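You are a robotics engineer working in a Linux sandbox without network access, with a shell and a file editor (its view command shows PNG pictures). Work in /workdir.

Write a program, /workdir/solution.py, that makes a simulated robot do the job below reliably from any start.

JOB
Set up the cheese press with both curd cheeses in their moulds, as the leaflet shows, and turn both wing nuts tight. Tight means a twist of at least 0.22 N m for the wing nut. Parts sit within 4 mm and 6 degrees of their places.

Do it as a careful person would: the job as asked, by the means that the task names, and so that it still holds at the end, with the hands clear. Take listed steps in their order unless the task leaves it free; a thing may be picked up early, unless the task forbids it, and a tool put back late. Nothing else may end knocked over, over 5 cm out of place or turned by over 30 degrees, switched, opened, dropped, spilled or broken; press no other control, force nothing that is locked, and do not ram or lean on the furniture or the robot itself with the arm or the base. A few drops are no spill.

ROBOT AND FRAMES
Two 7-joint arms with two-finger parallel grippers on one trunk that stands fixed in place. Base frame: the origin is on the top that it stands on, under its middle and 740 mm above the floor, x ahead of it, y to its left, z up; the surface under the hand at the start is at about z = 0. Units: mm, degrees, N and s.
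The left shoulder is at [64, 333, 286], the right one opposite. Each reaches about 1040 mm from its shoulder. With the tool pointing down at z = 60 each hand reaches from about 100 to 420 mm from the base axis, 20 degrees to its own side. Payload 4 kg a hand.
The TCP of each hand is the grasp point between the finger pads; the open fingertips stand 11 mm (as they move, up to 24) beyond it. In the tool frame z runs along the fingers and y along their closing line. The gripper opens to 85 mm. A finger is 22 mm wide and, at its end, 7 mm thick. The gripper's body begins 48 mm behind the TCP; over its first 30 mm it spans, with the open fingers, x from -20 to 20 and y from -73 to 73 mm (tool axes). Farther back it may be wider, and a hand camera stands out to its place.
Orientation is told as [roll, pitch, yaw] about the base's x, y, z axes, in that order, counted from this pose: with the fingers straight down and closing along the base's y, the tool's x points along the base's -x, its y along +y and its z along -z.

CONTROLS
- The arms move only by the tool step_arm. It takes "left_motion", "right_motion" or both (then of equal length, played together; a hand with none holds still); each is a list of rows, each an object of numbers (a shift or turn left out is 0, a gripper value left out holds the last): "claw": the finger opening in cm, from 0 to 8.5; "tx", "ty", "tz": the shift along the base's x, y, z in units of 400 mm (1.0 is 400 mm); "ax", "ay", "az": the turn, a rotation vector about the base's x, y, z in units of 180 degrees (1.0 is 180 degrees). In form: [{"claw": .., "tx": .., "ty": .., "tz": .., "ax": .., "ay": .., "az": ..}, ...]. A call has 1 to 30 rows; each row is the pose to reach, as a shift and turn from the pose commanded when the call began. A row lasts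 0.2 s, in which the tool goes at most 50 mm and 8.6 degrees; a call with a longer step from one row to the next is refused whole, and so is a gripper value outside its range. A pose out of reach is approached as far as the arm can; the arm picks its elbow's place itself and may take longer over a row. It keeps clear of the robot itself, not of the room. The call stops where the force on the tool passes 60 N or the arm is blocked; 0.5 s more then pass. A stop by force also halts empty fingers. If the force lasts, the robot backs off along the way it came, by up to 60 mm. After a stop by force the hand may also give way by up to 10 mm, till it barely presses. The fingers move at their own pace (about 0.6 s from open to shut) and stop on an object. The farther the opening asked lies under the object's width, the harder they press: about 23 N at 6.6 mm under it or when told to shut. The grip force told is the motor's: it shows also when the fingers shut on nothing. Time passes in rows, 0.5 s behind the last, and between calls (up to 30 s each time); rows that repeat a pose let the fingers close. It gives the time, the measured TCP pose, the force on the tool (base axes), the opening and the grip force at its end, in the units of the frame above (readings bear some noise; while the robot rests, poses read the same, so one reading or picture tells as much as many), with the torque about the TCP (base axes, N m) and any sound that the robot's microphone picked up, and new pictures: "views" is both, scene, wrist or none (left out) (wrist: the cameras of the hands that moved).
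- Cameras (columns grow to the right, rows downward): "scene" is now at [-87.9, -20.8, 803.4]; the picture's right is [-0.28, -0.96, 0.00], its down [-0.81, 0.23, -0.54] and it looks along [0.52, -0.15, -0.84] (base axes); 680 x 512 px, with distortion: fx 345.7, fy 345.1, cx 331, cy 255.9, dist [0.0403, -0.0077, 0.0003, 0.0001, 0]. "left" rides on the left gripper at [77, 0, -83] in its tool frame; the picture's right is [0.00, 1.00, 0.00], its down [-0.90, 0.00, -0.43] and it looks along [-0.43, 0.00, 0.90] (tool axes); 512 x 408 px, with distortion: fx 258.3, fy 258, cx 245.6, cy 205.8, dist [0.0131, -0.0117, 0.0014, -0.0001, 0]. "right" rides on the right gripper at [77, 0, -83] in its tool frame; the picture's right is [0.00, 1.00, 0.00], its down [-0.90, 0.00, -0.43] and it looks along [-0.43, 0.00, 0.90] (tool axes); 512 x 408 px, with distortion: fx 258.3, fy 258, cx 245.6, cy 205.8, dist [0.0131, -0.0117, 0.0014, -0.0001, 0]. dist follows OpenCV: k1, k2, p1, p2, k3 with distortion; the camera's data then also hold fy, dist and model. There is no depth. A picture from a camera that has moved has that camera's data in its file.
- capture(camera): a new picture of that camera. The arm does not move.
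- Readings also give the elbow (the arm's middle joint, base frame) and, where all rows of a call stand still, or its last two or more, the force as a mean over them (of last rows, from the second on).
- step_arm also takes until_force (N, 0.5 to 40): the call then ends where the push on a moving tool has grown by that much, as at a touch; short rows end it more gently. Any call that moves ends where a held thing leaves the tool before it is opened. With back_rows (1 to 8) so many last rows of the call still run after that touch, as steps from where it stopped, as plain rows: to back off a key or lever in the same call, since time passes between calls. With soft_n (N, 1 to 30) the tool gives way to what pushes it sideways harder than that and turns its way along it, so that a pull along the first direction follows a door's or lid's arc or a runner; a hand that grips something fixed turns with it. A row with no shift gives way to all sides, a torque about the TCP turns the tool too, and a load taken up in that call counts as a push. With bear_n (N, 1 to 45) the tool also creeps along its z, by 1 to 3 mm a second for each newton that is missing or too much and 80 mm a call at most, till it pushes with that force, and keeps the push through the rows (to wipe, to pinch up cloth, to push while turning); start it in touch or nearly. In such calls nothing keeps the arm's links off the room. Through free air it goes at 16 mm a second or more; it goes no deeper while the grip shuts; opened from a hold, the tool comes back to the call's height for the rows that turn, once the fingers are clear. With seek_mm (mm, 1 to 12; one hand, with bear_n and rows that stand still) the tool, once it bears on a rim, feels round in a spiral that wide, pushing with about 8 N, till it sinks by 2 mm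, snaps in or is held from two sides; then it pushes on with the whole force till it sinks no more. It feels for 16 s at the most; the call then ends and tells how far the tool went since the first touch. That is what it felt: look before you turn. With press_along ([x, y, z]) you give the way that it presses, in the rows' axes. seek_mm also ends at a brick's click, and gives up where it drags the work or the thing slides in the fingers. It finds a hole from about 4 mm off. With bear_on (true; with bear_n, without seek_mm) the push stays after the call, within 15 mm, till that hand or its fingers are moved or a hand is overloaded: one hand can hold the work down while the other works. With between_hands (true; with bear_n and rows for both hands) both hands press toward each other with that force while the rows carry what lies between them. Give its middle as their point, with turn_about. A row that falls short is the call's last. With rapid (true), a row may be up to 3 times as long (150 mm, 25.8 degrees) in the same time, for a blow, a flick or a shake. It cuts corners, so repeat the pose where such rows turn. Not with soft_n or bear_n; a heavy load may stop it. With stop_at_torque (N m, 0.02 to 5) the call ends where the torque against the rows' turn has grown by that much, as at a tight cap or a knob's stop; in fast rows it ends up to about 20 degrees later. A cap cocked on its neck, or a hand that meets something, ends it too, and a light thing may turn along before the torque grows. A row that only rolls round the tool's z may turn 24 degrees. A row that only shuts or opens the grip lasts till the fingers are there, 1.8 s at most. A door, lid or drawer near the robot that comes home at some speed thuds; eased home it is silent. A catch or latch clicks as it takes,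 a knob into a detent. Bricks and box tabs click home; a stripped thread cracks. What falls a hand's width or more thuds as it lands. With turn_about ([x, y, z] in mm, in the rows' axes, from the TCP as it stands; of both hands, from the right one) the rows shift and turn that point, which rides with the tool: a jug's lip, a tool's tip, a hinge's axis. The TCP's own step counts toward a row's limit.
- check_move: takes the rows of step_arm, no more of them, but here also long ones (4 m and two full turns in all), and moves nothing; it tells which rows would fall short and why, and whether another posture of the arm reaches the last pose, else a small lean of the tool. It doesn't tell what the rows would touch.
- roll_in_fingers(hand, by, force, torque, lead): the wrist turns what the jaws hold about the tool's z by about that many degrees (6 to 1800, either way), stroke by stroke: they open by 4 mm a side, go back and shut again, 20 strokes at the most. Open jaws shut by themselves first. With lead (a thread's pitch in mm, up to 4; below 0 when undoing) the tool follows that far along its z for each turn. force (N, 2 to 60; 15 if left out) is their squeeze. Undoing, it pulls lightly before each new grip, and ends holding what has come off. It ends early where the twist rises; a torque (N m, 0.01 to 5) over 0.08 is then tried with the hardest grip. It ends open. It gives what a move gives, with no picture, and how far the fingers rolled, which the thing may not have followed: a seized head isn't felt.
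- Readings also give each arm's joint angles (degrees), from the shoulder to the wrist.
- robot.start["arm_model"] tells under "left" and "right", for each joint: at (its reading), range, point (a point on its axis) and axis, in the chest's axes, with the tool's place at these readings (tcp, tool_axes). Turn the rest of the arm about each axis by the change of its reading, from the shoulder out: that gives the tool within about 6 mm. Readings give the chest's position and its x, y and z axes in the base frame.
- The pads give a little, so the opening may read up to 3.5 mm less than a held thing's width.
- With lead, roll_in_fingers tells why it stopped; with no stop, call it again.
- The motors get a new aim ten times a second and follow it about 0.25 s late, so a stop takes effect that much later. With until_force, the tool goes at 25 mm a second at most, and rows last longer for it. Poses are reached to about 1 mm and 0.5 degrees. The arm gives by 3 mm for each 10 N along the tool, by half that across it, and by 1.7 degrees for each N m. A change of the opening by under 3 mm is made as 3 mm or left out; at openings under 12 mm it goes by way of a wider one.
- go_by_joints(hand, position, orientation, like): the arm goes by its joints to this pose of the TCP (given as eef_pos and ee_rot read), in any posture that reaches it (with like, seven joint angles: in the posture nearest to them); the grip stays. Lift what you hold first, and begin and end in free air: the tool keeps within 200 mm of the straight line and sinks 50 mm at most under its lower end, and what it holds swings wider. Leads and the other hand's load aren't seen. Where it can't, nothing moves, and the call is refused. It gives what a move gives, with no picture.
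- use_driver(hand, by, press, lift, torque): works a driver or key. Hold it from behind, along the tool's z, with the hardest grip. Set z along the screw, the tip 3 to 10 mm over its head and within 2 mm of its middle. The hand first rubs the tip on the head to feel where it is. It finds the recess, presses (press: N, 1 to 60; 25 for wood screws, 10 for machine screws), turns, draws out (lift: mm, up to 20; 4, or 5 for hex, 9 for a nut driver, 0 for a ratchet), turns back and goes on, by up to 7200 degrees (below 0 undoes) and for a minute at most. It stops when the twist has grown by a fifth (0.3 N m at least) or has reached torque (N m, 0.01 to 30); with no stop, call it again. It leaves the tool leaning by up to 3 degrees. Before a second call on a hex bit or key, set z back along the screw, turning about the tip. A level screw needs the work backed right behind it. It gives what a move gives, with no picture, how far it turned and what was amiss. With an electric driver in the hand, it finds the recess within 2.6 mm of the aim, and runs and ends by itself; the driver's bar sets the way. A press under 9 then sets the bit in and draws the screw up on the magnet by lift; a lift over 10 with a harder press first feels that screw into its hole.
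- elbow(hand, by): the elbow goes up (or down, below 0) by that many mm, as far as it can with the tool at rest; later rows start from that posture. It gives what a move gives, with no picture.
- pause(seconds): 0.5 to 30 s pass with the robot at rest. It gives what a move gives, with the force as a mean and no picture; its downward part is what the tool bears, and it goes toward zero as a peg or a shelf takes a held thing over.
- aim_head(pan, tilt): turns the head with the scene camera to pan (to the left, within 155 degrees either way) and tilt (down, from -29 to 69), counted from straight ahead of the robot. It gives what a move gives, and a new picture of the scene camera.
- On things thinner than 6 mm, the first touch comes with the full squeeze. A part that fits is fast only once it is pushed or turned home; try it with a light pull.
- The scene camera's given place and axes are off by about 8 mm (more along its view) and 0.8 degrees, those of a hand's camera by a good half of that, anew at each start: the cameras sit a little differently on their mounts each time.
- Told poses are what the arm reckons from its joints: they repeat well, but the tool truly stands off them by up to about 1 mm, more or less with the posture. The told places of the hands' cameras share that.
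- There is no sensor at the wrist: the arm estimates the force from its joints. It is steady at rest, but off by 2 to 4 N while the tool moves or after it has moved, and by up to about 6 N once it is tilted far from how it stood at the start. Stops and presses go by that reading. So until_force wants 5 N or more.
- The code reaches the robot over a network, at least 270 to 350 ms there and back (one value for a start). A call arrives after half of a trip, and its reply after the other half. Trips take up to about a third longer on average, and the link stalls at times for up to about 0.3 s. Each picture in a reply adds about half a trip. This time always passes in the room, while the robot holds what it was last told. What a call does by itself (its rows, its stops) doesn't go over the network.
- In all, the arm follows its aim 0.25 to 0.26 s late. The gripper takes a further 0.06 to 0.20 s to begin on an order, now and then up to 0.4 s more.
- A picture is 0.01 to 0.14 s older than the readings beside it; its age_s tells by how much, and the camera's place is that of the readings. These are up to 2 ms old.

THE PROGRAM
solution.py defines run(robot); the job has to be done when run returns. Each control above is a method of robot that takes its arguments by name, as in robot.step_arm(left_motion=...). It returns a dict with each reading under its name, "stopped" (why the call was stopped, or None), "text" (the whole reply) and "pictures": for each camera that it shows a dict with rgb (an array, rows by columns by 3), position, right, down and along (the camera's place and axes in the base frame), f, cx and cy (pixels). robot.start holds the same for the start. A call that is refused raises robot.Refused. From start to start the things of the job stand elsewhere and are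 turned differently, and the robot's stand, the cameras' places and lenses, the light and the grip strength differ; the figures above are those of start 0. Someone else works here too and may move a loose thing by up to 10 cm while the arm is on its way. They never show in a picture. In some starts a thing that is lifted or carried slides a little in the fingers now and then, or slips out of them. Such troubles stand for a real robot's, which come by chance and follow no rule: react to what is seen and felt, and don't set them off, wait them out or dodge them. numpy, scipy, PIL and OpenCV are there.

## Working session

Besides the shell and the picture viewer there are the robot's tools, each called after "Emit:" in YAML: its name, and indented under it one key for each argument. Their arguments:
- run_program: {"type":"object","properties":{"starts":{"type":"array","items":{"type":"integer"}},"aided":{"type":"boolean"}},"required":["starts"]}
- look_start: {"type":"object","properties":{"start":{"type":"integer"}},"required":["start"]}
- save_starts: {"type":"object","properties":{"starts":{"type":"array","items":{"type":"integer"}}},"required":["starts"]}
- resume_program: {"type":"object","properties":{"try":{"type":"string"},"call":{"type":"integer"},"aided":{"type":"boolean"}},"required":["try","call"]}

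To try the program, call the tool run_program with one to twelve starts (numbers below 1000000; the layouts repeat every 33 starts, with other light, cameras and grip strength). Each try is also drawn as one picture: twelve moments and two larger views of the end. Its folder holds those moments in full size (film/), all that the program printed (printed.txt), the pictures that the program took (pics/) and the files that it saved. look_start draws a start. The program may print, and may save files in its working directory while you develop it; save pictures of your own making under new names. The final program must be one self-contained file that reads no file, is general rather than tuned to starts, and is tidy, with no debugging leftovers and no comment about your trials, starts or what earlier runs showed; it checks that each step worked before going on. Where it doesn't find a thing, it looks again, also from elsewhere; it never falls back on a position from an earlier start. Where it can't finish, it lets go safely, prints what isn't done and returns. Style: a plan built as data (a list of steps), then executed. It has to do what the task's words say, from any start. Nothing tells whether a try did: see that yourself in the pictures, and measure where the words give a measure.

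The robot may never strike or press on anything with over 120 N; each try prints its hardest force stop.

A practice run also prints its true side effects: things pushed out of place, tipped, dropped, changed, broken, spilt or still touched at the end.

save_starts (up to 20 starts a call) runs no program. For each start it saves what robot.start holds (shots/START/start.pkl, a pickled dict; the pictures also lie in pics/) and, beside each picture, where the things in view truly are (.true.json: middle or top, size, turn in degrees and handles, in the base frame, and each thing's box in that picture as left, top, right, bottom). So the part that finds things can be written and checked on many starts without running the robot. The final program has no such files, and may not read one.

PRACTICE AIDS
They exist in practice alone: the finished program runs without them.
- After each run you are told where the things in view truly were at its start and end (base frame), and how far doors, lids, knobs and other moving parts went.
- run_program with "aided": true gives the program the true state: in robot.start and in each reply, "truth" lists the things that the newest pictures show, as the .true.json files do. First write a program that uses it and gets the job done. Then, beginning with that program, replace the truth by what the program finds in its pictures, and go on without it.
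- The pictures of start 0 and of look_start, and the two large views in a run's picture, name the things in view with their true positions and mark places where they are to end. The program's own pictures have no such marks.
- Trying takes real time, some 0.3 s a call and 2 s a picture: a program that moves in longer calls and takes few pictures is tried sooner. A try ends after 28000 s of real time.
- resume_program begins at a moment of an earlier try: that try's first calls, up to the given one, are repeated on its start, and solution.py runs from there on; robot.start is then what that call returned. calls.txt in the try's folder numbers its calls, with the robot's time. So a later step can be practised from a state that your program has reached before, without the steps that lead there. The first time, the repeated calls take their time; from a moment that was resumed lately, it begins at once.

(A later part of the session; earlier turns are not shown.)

Emit:
run_program:
  starts: [249,250,251,252,253,254,255,256,257,258,259,260]

```text
start 249: the program ran to its end; ended at 1420 s after 501 calls; force stops 0; side effects: none; picture: runs/046_start249/film.png
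truly, at the start (base frame, mm): cheese press base middle [462.0, -14.0, 80.0], turned 82.0 degrees; whey tray middle [422.0, 266.0, 9.0], turned -88.0 degrees; wooden press bar middle [238.0, -18.0, 8.0], turned 98.0 degrees; red top bar middle [567.0, -431.0, 6.0], turned 65.0 degrees; cheese mould middle [533.0, 451.0, 24.0], turned 80.0 degrees; curd cheese middle [521.0, -220.0, 17.0], turned 107.0 degrees; wooden follower middle [224.0, 357.0, 14.0], turned 93.0 degrees; press spring middle [347.0, -387.0, 12.0], turned -176.0 degrees; cheese mould middle [254.0, 199.0, 24.0], turned -122.0 degrees; curd cheese middle [428.0, -329.0, 27.0], turned 158.0 degrees; wooden follower middle [563.0, 234.0, 14.0], turned -9.0 degrees; press spring middle [330.0, -151.0, 12.0], turned -20.0 degrees; wing nut middle [329.0, 468.0, 9.0], turned 39.0 degrees; wing nut middle [709.0, 272.0, 9.0], turned 171.0 degrees; curd board middle [400.0, -265.0, 5.0], turned -90.0 degrees; cheese press leaflet middle [708.0, -35.0, 133.0], turned -97.0 degrees
truly, at the end (base frame, mm): cheese press base middle [463.0, -15.0, 80.0], turned 82.0 degrees; whey tray middle [463.0, -14.0, 33.0], turned -98.0 degrees; wooden press bar middle [462.0, -15.0, 102.0], turned 82.0 degrees; red top bar middle [462.0, -14.0, 139.0], turned 82.0 degrees; cheese mould middle [469.0, 24.0, 52.0], turned -2.0 degrees; wooden follower middle [470.0, 24.0, 80.0], turned 86.0 degrees; cheese mould middle [458.0, -54.0, 52.0], turned -173.0 degrees; wooden follower middle [459.0, -53.0, 80.0], turned -17.0 degrees; wing nut middle [449.0, -116.0, 154.0], turned 85.0 degrees; wing nut middle [477.0, 86.0, 155.0], turned 148.0 degrees
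set the first mould in its place: the right arm was stopped: stopped in row 7 (right hand): the held thing left the tool; the commanded pose is now the measured one
set the second cheese in its place: the right arm was stopped: stopped in row 7 (right hand): the held thing left the tool; the commanded pose is now the measured one
The press is set up and both wing nuts are tight.

start 250: the program ran to its end; ended at 1146 s after 434 calls; force stops 0; side effects: none; picture: runs/046_start250/film.png
truly, at the start (base frame, mm): cheese press base middle [240.0, -70.0, 80.0], turned 180.0 degrees; whey tray middle [328.0, 148.0, 9.0], turned 86.0 degrees; wooden press bar middle [425.0, -290.0, 8.0], turned 95.0 degrees; red top bar middle [496.0, -391.0, 6.0], turned -87.0 degrees; cheese mould middle [232.0, 300.0, 24.0], turned 38.0 degrees; curd cheese middle [448.0, 4.0, 17.0], turned -176.0 degrees; wooden follower middle [462.0, 365.0, 14.0], turned -17.0 degrees; press spring middle [482.0, -83.0, 12.0], turned -145.0 degrees; cheese mould middle [452.0, 269.0, 24.0], turned 97.0 degrees; curd cheese middle [241.0, -446.0, 17.0], turned -86.0 degrees; wooden follower middle [322.0, 437.0, 14.0], turned 169.0 degrees; press spring middle [501.0, -145.0, 12.0], turned 153.0 degrees; wing nut middle [506.0, -17.0, 9.0], turned -85.0 degrees; wing nut middle [177.0, 129.0, 9.0], turned 76.0 degrees; cheese press leaflet middle [648.0, -96.0, 133.0], turned -91.0 degrees; curd board middle [300.0, -265.0, 5.0], turned -90.0 degrees
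truly, at the end (base frame, mm): cheese press base middle [240.0, -70.0, 80.0], turned 180.0 degrees; whey tray middle [240.0, -70.0, 33.0], turned -1.0 degrees; wooden press bar middle [241.0, -71.0, 102.0], turned 0.0 degrees; red top bar middle [240.0, -69.0, 140.0], turned 0.0 degrees; cheese mould middle [201.0, -69.0, 52.0], turned 83.0 degrees; wooden follower middle [280.0, -70.0, 80.0], turned -123.0 degrees; cheese mould middle [280.0, -69.0, 52.0], turned 36.0 degrees; wooden follower middle [201.0, -70.0, 80.0], turned -11.0 degrees; press spring middle [340.0, -70.0, 121.0], turned 141.0 degrees; wing nut middle [342.0, -71.0, 154.0], turned -12.0 degrees; wing nut middle [138.0, -70.0, 156.0], turned 94.0 degrees
The press is set up and both wing nuts are tight.

start 251: the program ran to its end; ended at 1281 s after 491 calls; force stops 0; side effects: none; picture: runs/046_start251/film.png
truly, at the start (base frame, mm): cheese press base middle [369.0, -110.0, 80.0], turned 50.0 degrees; whey tray middle [346.0, 146.0, 9.0], turned 171.0 degrees; wooden press bar middle [495.0, -400.0, 8.0], turned -90.0 degrees; red top bar middle [573.0, -208.0, 6.0], turned 76.0 degrees; cheese mould middle [566.0, 60.0, 24.0], turned -123.0 degrees; curd cheese middle [311.0, -379.0, 23.0], turned -61.0 degrees; wooden follower middle [459.0, 273.0, 14.0], turned 107.0 degrees; press spring middle [551.0, -376.0, 12.0], turned 46.0 degrees; cheese mould middle [591.0, 223.0, 24.0], turned 79.0 degrees; curd cheese middle [391.0, -543.0, 17.0], turned -115.0 degrees; wooden follower middle [647.0, 345.0, 14.0], turned 150.0 degrees; press spring middle [573.0, -603.0, 12.0], turned 175.0 degrees; wing nut middle [465.0, 370.0, 9.0], turned 61.0 degrees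; wing nut middle [211.0, 140.0, 9.0], turned -71.0 degrees; curd board middle [374.0, -389.0, 5.0], turned -128.0 degrees; cheese press leaflet middle [736.0, -96.0, 133.0], turned -88.0 degrees
truly, at the end (base frame, mm): cheese press base middle [369.0, -111.0, 80.0], turned 50.0 degrees; whey tray middle [369.0, -111.0, 33.0], turned -130.0 degrees; wooden press bar middle [369.0, -110.0, 102.0], turned 50.0 degrees; red top bar middle [369.0, -111.0, 140.0], turned 50.0 degrees; cheese mould middle [395.0, -81.0, 52.0], turned -163.0 degrees; wooden follower middle [344.0, -141.0, 80.0], turned 6.0 degrees; press spring middle [435.0, -34.0, 122.0], turned 46.0 degrees; cheese mould middle [343.0, -142.0, 52.0], turned -18.0 degrees; wooden follower middle [396.0, -81.0, 80.0], turned 50.0 degrees; press spring middle [304.0, -187.0, 122.0], turned -106.0 degrees; wing nut middle [303.0, -189.0, 155.0], turned -179.0 degrees; wing nut middle [434.0, -33.0, 154.0], turned -113.0 degrees
set the second mould in its place: the mould is not where it was
The press is set up and both wing nuts are tight.

start 252: the program ran to its end; ended at 1151 s after 429 calls; force stops 0; side effects: none; picture: runs/046_start252/film.png
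truly, at the start (base frame, mm): cheese press base middle [375.0, -136.0, 80.0], turned 175.0 degrees; whey tray middle [298.0, 205.0, 9.0], turned 0.0 degrees; wooden press bar middle [295.0, -366.0, 8.0], turned -106.0 degrees; red top bar middle [545.0, -393.0, 6.0], turned -101.0 degrees; cheese mould middle [469.0, 156.0, 24.0], turned -78.0 degrees; curd cheese middle [415.0, -432.0, 27.0], turned -49.0 degrees; wooden follower middle [560.0, 297.0, 14.0], turned 137.0 degrees; press spring middle [445.0, -497.0, 12.0], turned 135.0 degrees; cheese mould middle [558.0, 20.0, 24.0], turned 152.0 degrees; curd cheese middle [649.0, -434.0, 17.0], turned -167.0 degrees; wooden follower middle [405.0, 19.0, 14.0], turned 147.0 degrees; press spring middle [401.0, -526.0, 12.0], turned 73.0 degrees; wing nut middle [468.0, 264.0, 9.0], turned -84.0 degrees; wing nut middle [543.0, 181.0, 9.0], turned 139.0 degrees; curd board middle [400.0, -365.0, 5.0], turned -90.0 degrees; cheese press leaflet middle [749.0, -74.0, 133.0], turned -90.0 degrees
truly, at the end (base frame, mm): cheese press base middle [375.0, -136.0, 80.0], turned 174.0 degrees; whey tray middle [374.0, -136.0, 33.0], turned -6.0 degrees; wooden press bar middle [376.0, -136.0, 102.0], turned -5.0 degrees; red top bar middle [375.0, -136.0, 140.0], turned -5.0 degrees; cheese mould middle [336.0, -131.0, 52.0], turned -98.0 degrees; curd cheese middle [337.0, -131.0, 49.0], turned 12.0 degrees; wooden follower middle [336.0, -132.0, 79.0], turned 132.0 degrees; cheese mould middle [414.0, -140.0, 52.0], turned 163.0 degrees; wooden follower middle [415.0, -140.0, 80.0], turned 141.0 degrees; wing nut middle [476.0, -146.0, 156.0], turned 16.0 degrees; wing nut middle [273.0, -126.0, 154.0], turned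 -117.0 degrees
The press is set up and both wing nuts are tight.

start 253: the program ran to its end; ended at 1306 s after 485 calls; force stops 0; side effects: none; picture: runs/046_start253/film.png
truly, at the start (base frame, mm): cheese press base middle [384.0, -167.0, 80.0], turned -90.0 degrees; whey tray middle [173.0, 22.0, 9.0], turned 63.0 degrees; wooden press bar middle [438.0, -474.0, 8.0], turned -94.0 degrees; red top bar middle [613.0, -434.0, 6.0], turned 136.0 degrees; cheese mould middle [511.0, -125.0, 24.0], turned 77.0 degrees; wooden follower middle [477.0, 32.0, 14.0], turned 73.0 degrees; cheese mould middle [512.0, 242.0, 24.0], turned -132.0 degrees; curd cheese middle [262.0, -191.0, 17.0], turned -143.0 degrees; wooden follower middle [415.0, 173.0, 14.0], turned -157.0 degrees; press spring middle [266.0, -450.0, 12.0], turned 132.0 degrees; wing nut middle [176.0, 310.0, 9.0], turned -55.0 degrees; wing nut middle [377.0, 28.0, 9.0], turned -106.0 degrees; cheese press leaflet middle [690.0, -95.0, 133.0], turned -94.0 degrees; curd board middle [350.0, -415.0, 5.0], turned -90.0 degrees
truly, at the end (base frame, mm): cheese press base middle [384.0, -167.0, 80.0], turned -90.0 degrees; whey tray middle [384.0, -167.0, 33.0], turned 89.0 degrees; wooden press bar middle [384.0, -167.0, 102.0], turned -90.0 degrees; red top bar middle [385.0, -167.0, 140.0], turned 90.0 degrees; cheese mould middle [384.0, -206.0, 52.0], turned 106.0 degrees; curd cheese middle [384.0, -206.0, 49.0], turned -10.0 degrees; wooden follower middle [385.0, -127.0, 80.0], turned 87.0 degrees; cheese mould middle [385.0, -128.0, 52.0], turned 148.0 degrees; curd cheese middle [386.0, -129.0, 49.0], turned -117.0 degrees; wooden follower middle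 [384.0, -205.0, 80.0], turned 111.0 degrees; press spring middle [384.0, -267.0, 121.0], turned -169.0 degrees; wing nut middle [384.0, -269.0, 154.0], turned -119.0 degrees; wing nut middle [384.0, -65.0, 155.0], turned -104.0 degrees
set the second follower in its place: the follower is not where it was
The press is set up and both wing nuts are tight.

start 254: the program ran to its end; ended at 1401 s after 524 calls; force stops 0; side effects: none; picture: runs/046_start254/film.png
truly, at the start (base frame, mm): cheese press base middle [404.0, 49.0, 80.0], turned -135.0 degrees; whey tray middle [388.0, 308.0, 9.0], turned -67.0 degrees; wooden press bar middle [205.0, -198.0, 8.0], turned -136.0 degrees; red top bar middle [264.0, -231.0, 6.0], turned -132.0 degrees; cheese mould middle [699.0, 384.0, 24.0], turned -117.0 degrees; curd cheese middle [177.0, -7.0, 27.0], turned -17.0 degrees; wooden follower middle [532.0, 413.0, 14.0], turned -155.0 degrees; press spring middle [200.0, -436.0, 12.0], turned 51.0 degrees; cheese mould middle [569.0, 173.0, 24.0], turned -73.0 degrees; curd cheese middle [293.0, -332.0, 17.0], turned -46.0 degrees; wooden follower middle [807.0, 139.0, 14.0], turned -125.0 degrees; press spring middle [30.0, -255.0, 12.0], turned -51.0 degrees; wing nut middle [245.0, 88.0, 9.0], turned 157.0 degrees; wing nut middle [730.0, 36.0, 9.0], turned -16.0 degrees; cheese press leaflet middle [573.0, -177.0, 133.0], turned -133.0 degrees; curd board middle [153.0, -85.0, 5.0], turned -106.0 degrees
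truly, at the end (base frame, mm): cheese press base middle [404.0, 49.0, 80.0], turned -135.0 degrees; whey tray middle [404.0, 49.0, 33.0], turned -135.0 degrees; wooden press bar middle [404.0, 49.0, 102.0], turned -135.0 degrees; red top bar middle [404.0, 49.0, 139.0], turned -135.0 degrees; cheese mould middle [433.0, 77.0, 52.0], turned -133.0 degrees; wooden follower middle [433.0, 78.0, 80.0], turned -155.0 degrees; cheese mould middle [377.0, 20.0, 52.0], turned -74.0 degrees; wooden follower middle [378.0, 20.0, 79.0], turned 160.0 degrees; press spring middle [333.0, -22.0, 121.0], turned 29.0 degrees; wing nut middle [476.0, 121.0, 155.0], turned -155.0 degrees; wing nut middle [332.0, -23.0, 154.0], turned -74.0 degrees
set the first mould in its place: the left arm was stopped: stopped in row 7 (left hand): the held thing left the tool; the commanded pose is now the measured one
set the first mould in its place: the mould is not where it was
The press is set up and both wing nuts are tight.

start 255: the program ran to its end; ended at 1206 s after 442 calls; force stops 0; side effects: none; picture: runs/046_start255/film.png
truly, at the start (base frame, mm): cheese press base middle [279.0, 119.0, 80.0], turned 147.0 degrees; whey tray middle [408.0, 374.0, 9.0], turned 16.0 degrees; wooden press bar middle [201.0, -209.0, 8.0], turned -142.0 degrees; red top bar middle [260.0, -293.0, 6.0], turned -138.0 degrees; cheese mould middle [568.0, 64.0, 24.0], turned 13.0 degrees; curd cheese middle [-89.0, -135.0, 17.0], turned -102.0 degrees; wooden follower middle [613.0, 299.0, 14.0], turned -55.0 degrees; press spring middle [28.0, -162.0, 12.0], turned 38.0 degrees; cheese mould middle [514.0, 256.0, 24.0], turned -17.0 degrees; curd cheese middle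 [125.0, -107.0, 27.0], turned 136.0 degrees; wooden follower middle [773.0, 281.0, 14.0], turned -154.0 degrees; press spring middle [42.0, -215.0, 12.0], turned 140.0 degrees; wing nut middle [770.0, 126.0, 9.0], turned -57.0 degrees; wing nut middle [839.0, 114.0, 9.0], turned -151.0 degrees; cheese press leaflet middle [624.0, -144.0, 133.0], turned -133.0 degrees; curd board middle [164.0, -96.0, 5.0], turned -135.0 degrees
truly, at the end (base frame, mm): cheese press base middle [279.0, 119.0, 80.0], turned 147.0 degrees; whey tray middle [278.0, 119.0, 33.0], turned -34.0 degrees; wooden press bar middle [279.0, 120.0, 102.0], turned 147.0 degrees; red top bar middle [279.0, 120.0, 140.0], turned -33.0 degrees; cheese mould middle [311.0, 97.0, 52.0], turned -19.0 degrees; wooden follower middle [312.0, 97.0, 80.0], turned -59.0 degrees; cheese mould middle [246.0, 141.0, 52.0], turned -81.0 degrees; wooden follower middle [246.0, 141.0, 80.0], turned -67.0 degrees; wing nut middle [193.0, 175.0, 155.0], turned -20.0 degrees; wing nut middle [364.0, 64.0, 154.0], turned -73.0 degrees
The press is set up and both wing nuts are tight.

start 256: the program ran to its end; ended at 1221 s after 454 calls; force stops 0; side effects: none; picture: runs/046_start256/film.png
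truly, at the start (base frame, mm): cheese press base middle [385.0, -150.0, 80.0], turned -90.0 degrees; whey tray middle [127.0, -62.0, 9.0], turned -77.0 degrees; wooden press bar middle [444.0, -579.0, 8.0], turned -85.0 degrees; red top bar middle [199.0, -511.0, 6.0], turned -86.0 degrees; cheese mould middle [469.0, 273.0, 24.0], turned 172.0 degrees; curd cheese middle [361.0, -677.0, 17.0], turned -36.0 degrees; wooden follower middle [313.0, 318.0, 14.0], turned -63.0 degrees; press spring middle [276.0, -626.0, 12.0], turned 72.0 degrees; cheese mould middle [624.0, 83.0, 24.0], turned -100.0 degrees; curd cheese middle [339.0, -333.0, 27.0], turned -167.0 degrees; wooden follower middle [477.0, 104.0, 14.0], turned -44.0 degrees; press spring middle [470.0, -381.0, 12.0], turned -156.0 degrees; wing nut middle [180.0, 187.0, 9.0], turned -62.0 degrees; wing nut middle [486.0, -20.0, 9.0], turned -101.0 degrees; curd board middle [301.0, -417.0, 5.0], turned -90.0 degrees; cheese press leaflet middle [638.0, -214.0, 133.0], turned -97.0 degrees
truly, at the end (base frame, mm): cheese press base middle [385.0, -150.0, 80.0], turned -90.0 degrees; whey tray middle [386.0, -150.0, 33.0], turned -90.0 degrees; wooden press bar middle [385.0, -150.0, 102.0], turned -90.0 degrees; red top bar middle [386.0, -149.0, 140.0], turned -90.0 degrees; cheese mould middle [387.0, -111.0, 52.0], turned 125.0 degrees; wooden follower middle [388.0, -111.0, 79.0], turned -63.0 degrees; press spring middle [385.0, -250.0, 123.0], turned 118.0 degrees; cheese mould middle [386.0, -189.0, 52.0], turned -117.0 degrees; wooden follower middle [386.0, -190.0, 80.0], turned -89.0 degrees; press spring middle [384.0, -49.0, 121.0], turned -91.0 degrees; wing nut middle [385.0, -48.0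, 154.0], turned -126.0 degrees; wing nut middle [385.0, -252.0, 156.0], turned -125.0 degrees
set the second mould in its place: the mould is not where it was
The press is set up and both wing nuts are tight.

start 257: the program ran to its end; ended at 1211 s after 466 calls; force stops 0; side effects: none; picture: runs/046_start257/film.png
truly, at the start (base frame, mm): cheese press base middle [378.0, 117.0, 80.0], turned -135.0 degrees; whey tray middle [724.0, 339.0, 9.0], turned -128.0 degrees; wooden press bar middle [197.0, -162.0, 8.0], turned 41.0 degrees; red top bar middle [251.0, -221.0, 6.0], turned -146.0 degrees; cheese mould middle [429.0, 414.0, 24.0], turned 57.0 degrees; curd cheese middle [435.0, -41.0, 17.0], turned -101.0 degrees; wooden follower middle [388.0, 312.0, 14.0], turned -79.0 degrees; press spring middle [-32.0, -191.0, 12.0], turned -73.0 degrees; cheese mould middle [802.0, 152.0, 24.0], turned -35.0 degrees; curd cheese middle [123.0, -118.0, 27.0], turned -115.0 degrees; wooden follower middle [529.0, 220.0, 14.0], turned -135.0 degrees; press spring middle [223.0, 247.0, 12.0], turned -59.0 degrees; wing nut middle [612.0, 474.0, 9.0], turned -95.0 degrees; wing nut middle [518.0, 85.0, 9.0], turned -37.0 degrees; cheese press leaflet middle [592.0, -101.0, 133.0], turned -134.0 degrees; curd board middle [119.0, -58.0, 5.0], turned -119.0 degrees
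truly, at the end (base frame, mm): cheese press base middle [379.0, 117.0, 80.0], turned -135.0 degrees; whey tray middle [379.0, 117.0, 33.0], turned 45.0 degrees; wooden press bar middle [379.0, 117.0, 102.0], turned 45.0 degrees; red top bar middle [379.0, 116.0, 139.0], turned -135.0 degrees; cheese mould middle [352.0, 89.0, 52.0], turned 30.0 degrees; wooden follower middle [408.0, 146.0, 80.0], turned -124.0 degrees; press spring middle [450.0, 187.0, 122.0], turned -58.0 degrees; cheese mould middle [407.0, 146.0, 52.0], turned 55.0 degrees; wooden follower middle [352.0, 89.0, 79.0], turned -150.0 degrees; press spring middle [307.0, 46.0, 121.0], turned -55.0 degrees; wing nut middle [451.0, 189.0, 155.0], turned -36.0 degrees; wing nut middle [306.0, 45.0, 153.0], turned 3.0 degrees
The press is set up and both wing nuts are tight.

start 258: the program ran to its end; ended at 1299 s after 495 calls; force stops 0; side effects: none; picture: runs/046_start258/film.png
truly, at the start (base frame, mm): cheese press base middle [271.0, -63.0, 80.0], turned -11.0 degrees; whey tray middle [370.0, 191.0, 9.0], turned -99.0 degrees; wooden press bar middle [433.0, -348.0, 8.0], turned -91.0 degrees; red top bar middle [527.0, -283.0, 6.0], turned -96.0 degrees; cheese mould middle [503.0, 94.0, 24.0], turned -50.0 degrees; curd cheese middle [334.0, -280.0, 27.0], turned 10.0 degrees; wooden follower middle [622.0, 230.0, 14.0], turned 27.0 degrees; press spring middle [464.0, -525.0, 12.0], turned 145.0 degrees; cheese mould middle [188.0, 115.0, 24.0], turned -30.0 degrees; curd cheese middle [227.0, -373.0, 24.0], turned -36.0 degrees; wooden follower middle [223.0, 232.0, 14.0], turned 105.0 degrees; press spring middle [578.0, -460.0, 12.0], turned 176.0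 degrees; wing nut middle [475.0, -18.0, 9.0], turned 46.0 degrees; wing nut middle [473.0, 407.0, 9.0], turned 11.0 degrees; cheese press leaflet middle [686.0, -82.0, 133.0], turned -93.0 degrees; curd board middle [301.0, -346.0, 5.0], turned -119.0 degrees
truly, at the end (base frame, mm): cheese press base middle [271.0, -64.0, 80.0], turned -11.0 degrees; whey tray middle [270.0, -63.0, 33.0], turned 169.0 degrees; wooden press bar middle [271.0, -64.0, 102.0], turned -11.0 degrees; red top bar middle [272.0, -63.0, 140.0], turned -11.0 degrees; cheese mould middle [230.0, -54.0, 52.0], turned -92.0 degrees; wooden follower middle [311.0, -69.0, 80.0], turned -29.0 degrees; press spring middle [369.0, -85.0, 121.0], turned -162.0 degrees; cheese mould middle [310.0, -70.0, 52.0], turned -102.0 degrees; wooden follower middle [231.0, -54.0, 80.0], turned 67.0 degrees; wing nut middle [171.0, -44.0, 155.0], turned 93.0 degrees; wing nut middle [371.0, -84.0, 154.0], turned 174.0 degrees
set the first cheese in its place: the right arm was stopped: stopped in row 7 (right hand): the held thing left the tool; the commanded pose is now the measured one
set the second spring in its place: the spring is not where it was
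The press is set up and both wing nuts are tight.

start 259: the program ran to its end; ended at 1483 s after 542 calls; force stops 0; side effects: none; picture: runs/046_start259/film.png
truly, at the start (base frame, mm): cheese press base middle [493.0, -5.0, 80.0], turned 73.0 degrees; whey tray middle [282.0, 84.0, 9.0], turned -123.0 degrees; wooden press bar middle [265.0, -412.0, 8.0], turned 74.0 degrees; red top bar middle [642.0, -369.0, 6.0], turned -60.0 degrees; cheese mould middle [516.0, 230.0, 24.0], turned 73.0 degrees; curd cheese middle [287.0, -213.0, 17.0], turned 127.0 degrees; wooden follower middle [239.0, 244.0, 14.0], turned 23.0 degrees; press spring middle [449.0, -472.0, 12.0], turned 39.0 degrees; cheese mould middle [503.0, 352.0, 24.0], turned -93.0 degrees; curd cheese middle [443.0, -406.0, 17.0], turned -105.0 degrees; wooden follower middle [609.0, 427.0, 14.0], turned 98.0 degrees; press spring middle [256.0, -105.0, 12.0], turned 50.0 degrees; wing nut middle [562.0, 359.0, 9.0], turned 87.0 degrees; wing nut middle [462.0, 474.0, 9.0], turned 98.0 degrees; curd board middle [400.0, -265.0, 5.0], turned -90.0 degrees; cheese press leaflet middle [740.0, -8.0, 133.0], turned -92.0 degrees
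truly, at the end (base frame, mm): cheese press base middle [493.0, -5.0, 80.0], turned 72.0 degrees; whey tray middle [494.0, -5.0, 33.0], turned -108.0 degrees; wooden press bar middle [494.0, -6.0, 102.0], turned 73.0 degrees; red top bar middle [494.0, -6.0, 139.0], turned 72.0 degrees; cheese mould middle [506.0, 32.0, 52.0], turned 40.0 degrees; wooden follower middle [507.0, 32.0, 80.0], turned -40.0 degrees; press spring middle [524.0, 91.0, 122.0], turned 157.0 degrees; cheese mould middle [481.0, -42.0, 52.0], turned -96.0 degrees; wooden follower middle [481.0, -43.0, 80.0], turned 80.0 degrees; press spring middle [463.0, -102.0, 121.0], turned 13.0 degrees; wing nut middle [524.0, 92.0, 155.0], turned 126.0 degrees; wing nut middle [463.0, -102.0, 154.0], turned -29.0 degrees
set the second cheese in its place: the right arm was stopped: stopped (right hand): the held thing left the tool; the commanded pose is now the measured one
set the first spring in its place: the spring is not where it was
set the red bar in its place: the red bar has left the fingers
set the second wing nut in its place: the left arm was stopped: stopped (left hand): the held thing left the tool; the commanded pose is now the measured one
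set the second wing nut in its place: the left arm was stopped: stopped in row 7 (left hand): the held thing left the tool; the commanded pose is now the measured one
The press is set up and both wing nuts are tight.

start 260: the program ran to its end; ended at 1492 s after 536 calls; force stops 0; side effects: none; picture: runs/046_start260/film.png
truly, at the start (base frame, mm): cheese press base middle [338.0, 149.0, 80.0], turned -51.0 degrees; whey tray middle [448.0, 311.0, 9.0], turned 147.0 degrees; wooden press bar middle [250.0, -205.0, 8.0], turned 35.0 degrees; red top bar middle [230.0, -370.0, 6.0], turned 56.0 degrees; cheese mould middle [724.0, 120.0, 24.0], turned -170.0 degrees; curd cheese middle [408.0, -91.0, 17.0], turned -49.0 degrees; wooden follower middle [592.0, 321.0, 14.0], turned -37.0 degrees; press spring middle [226.0, -6.0, 12.0], turned 166.0 degrees; cheese mould middle [592.0, 153.0, 24.0], turned -3.0 degrees; curd cheese middle [212.0, -99.0, 27.0], turned -103.0 degrees; wooden follower middle [765.0, 286.0, 14.0], turned -62.0 degrees; press spring middle [166.0, 42.0, 12.0], turned -158.0 degrees; wing nut middle [479.0, -6.0, 9.0], turned 85.0 degrees; wing nut middle [566.0, 459.0, 9.0], turned -49.0 degrees; cheese press leaflet middle [570.0, -181.0, 133.0], turned -142.0 degrees
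truly, at the end (base frame, mm): cheese press base middle [338.0, 149.0, 80.0], turned -51.0 degrees; whey tray middle [338.0, 149.0, 33.0], turned 130.0 degrees; wooden press bar middle [338.0, 149.0, 102.0], turned 130.0 degrees; red top bar middle [339.0, 149.0, 139.0], turned 129.0 degrees; cheese mould middle [364.0, 118.0, 52.0], turned 139.0 degrees; wooden follower middle [313.0, 178.0, 80.0], turned -105.0 degrees; press spring middle [274.0, 227.0, 122.0], turned 128.0 degrees; cheese mould middle [313.0, 178.0, 52.0], turned -22.0 degrees; wooden follower middle [364.0, 119.0, 79.0], turned -173.0 degrees; press spring middle [402.0, 72.0, 121.0], turned 152.0 degrees; wing nut middle [403.0, 70.0, 154.0], turned -79.0 degrees; wing nut middle [273.0, 228.0, 155.0], turned -75.0 degrees
set the second wing nut in its place: the left arm was stopped: stopped (left hand): the held thing left the tool; the commanded pose is now the measured one
The press is set up and both wing nuts are tight.
```

```bash
cd /workdir; cmp solution.py final_046.py && echo same; cd dev; python3 - <<'E'
import glob,numpy as np,cv2
from PIL import Image
ims=[]
for s in range(249,261):
    f=sorted(glob.glob(f'/workdir/runs/046_start{s}/pics/*.png'))[-1]
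    im=np.array(Image.open(f).convert('RGB')); im=(255*(im/np.percentile(im,99.5)).clip(0,1)**0.8).astype(np.uint8)
    im=cv2.resize(im,(400,319),interpolation=cv2.INTER_AREA); cv2.putText(im,str(s),(5,20),0,0.7,(255,255,0),2); ims.append(im)
Image.fromarray(np.vstack([np.hstack(ims[i:i+4]) for i in (0,4,8)])).save('/workdir/v/end046.png')
E
grep -n -i "open(\|pickle\|imwrite\|start [0-9]\|run [0-9]\|debug\|TODO\|truth" ../solution.py; grep -n "print(" ../solution.py; head -40 ../solution.py
```

```text
same
426:            footprint(one.kind).moved(one.pose).distance(two.skin).min() < -5
445:def footprint(kind):
482:    gap = min((footprint("board").moved(board.pose).distance(centre_of(thing)) for board in boards), default=np.inf)
1446:        self.ground = ground[footprint("leaflet").moved(leaflet.pose).distance(ground) > 10]
2484:            print(f"{step.text}: {trouble}")
2495:        print("Not done: " + "; ".join(step.text for step in plan))
2497:        print("The press is set up and both wing nuts are tight.")
"""Set up a cheese press as its leaflet shows and turn both wing nuts tight.

Every part is found in the pictures, measured again from close by before it is
gripped, measured in the fingers, set into its place under force guard and
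checked there.  Lengths are in mm, angles in degrees, poses are 4 x 4 matrices.
"""
from dataclasses import dataclass, replace
from functools import cached_property, lru_cache
from itertools import product
from operator import itemgetter

import cv2
import numpy as np
from scipy import ndimage
from scipy.optimize import least_squares
from scipy.sparse.csgraph import dijkstra
from scipy.spatial.transform import Rotation

first = itemgetter(0)


class Trouble(Exception):
    """Something did not go as planned."""


# ------------------------------------------------------------------ poses

def shift(x=0.0, y=0.0, z=0.0):
    pose = np.eye(4)
    pose[:3, 3] = x, y, z
    return pose


def turn(x=0.0, y=0.0, z=0.0):
    """The turn by a rotation vector."""
    pose = np.eye(4)
    pose[:3, :3] = Rotation.from_rotvec([x, y, z], degrees=True).as_matrix()
    return pose
```

View /workdir/v/end046.png

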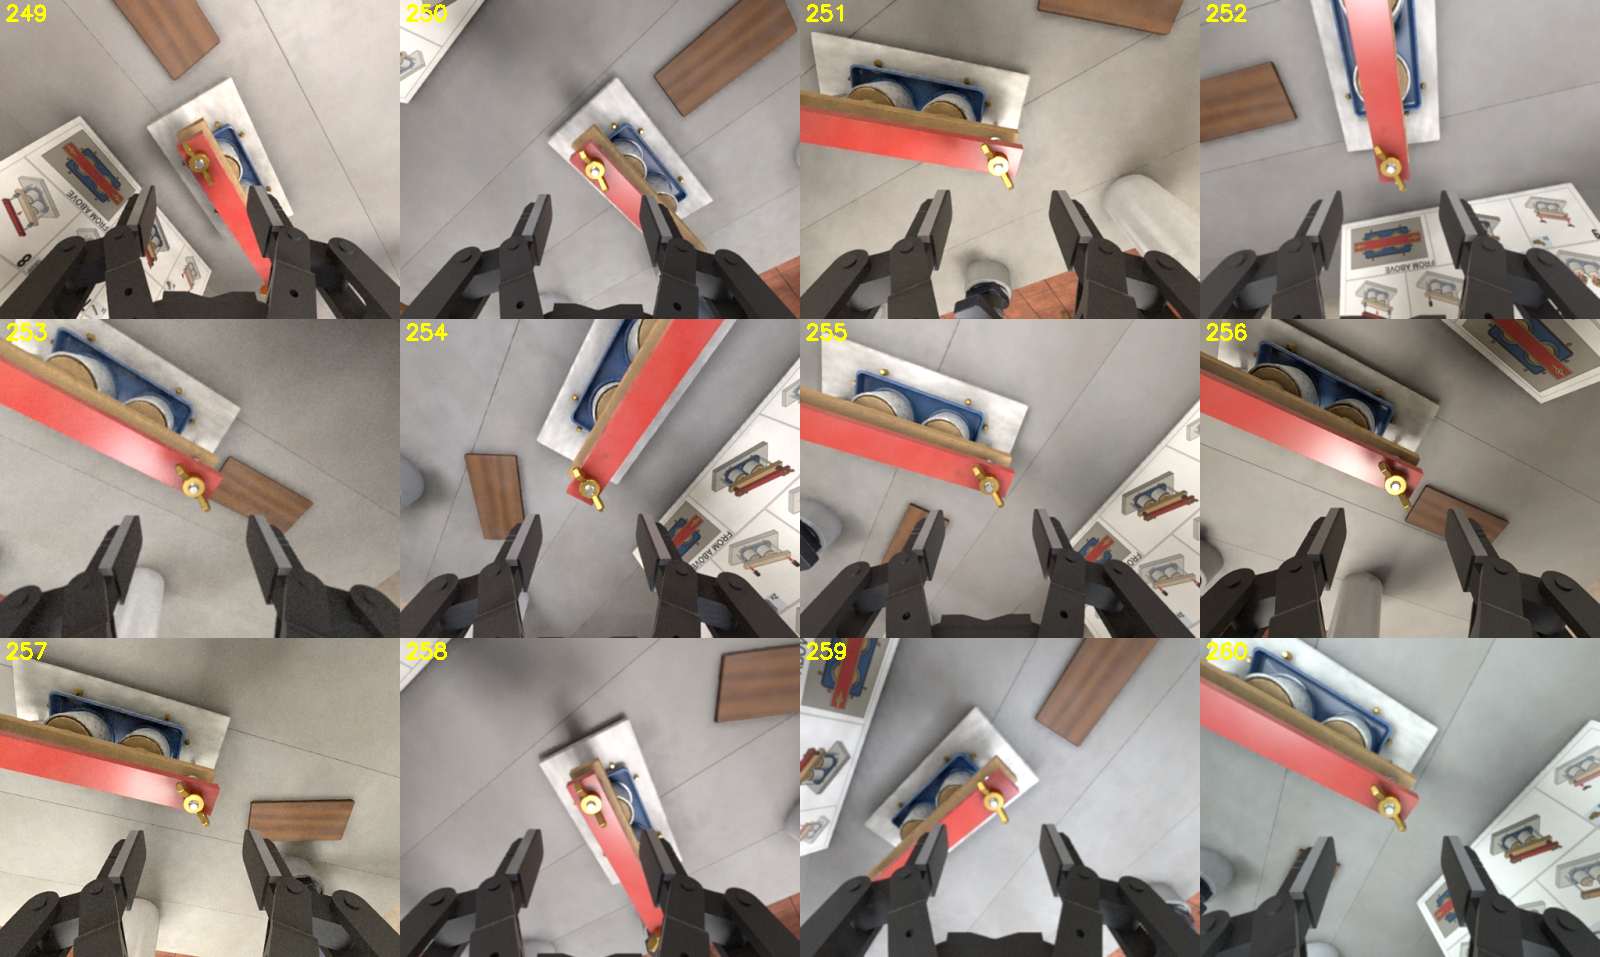

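View /workdir/runs/046_start259/film.png

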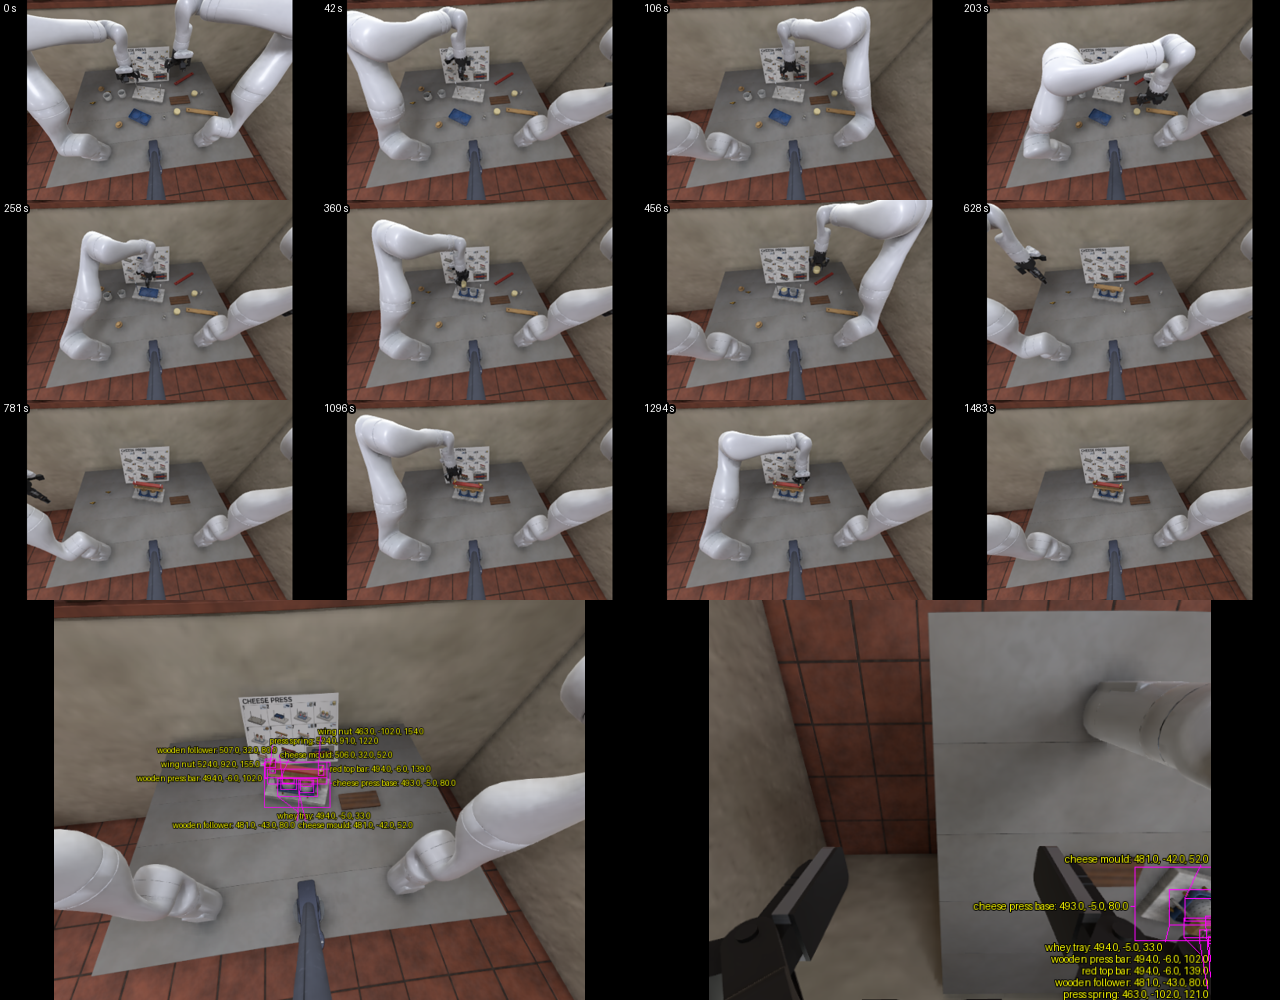

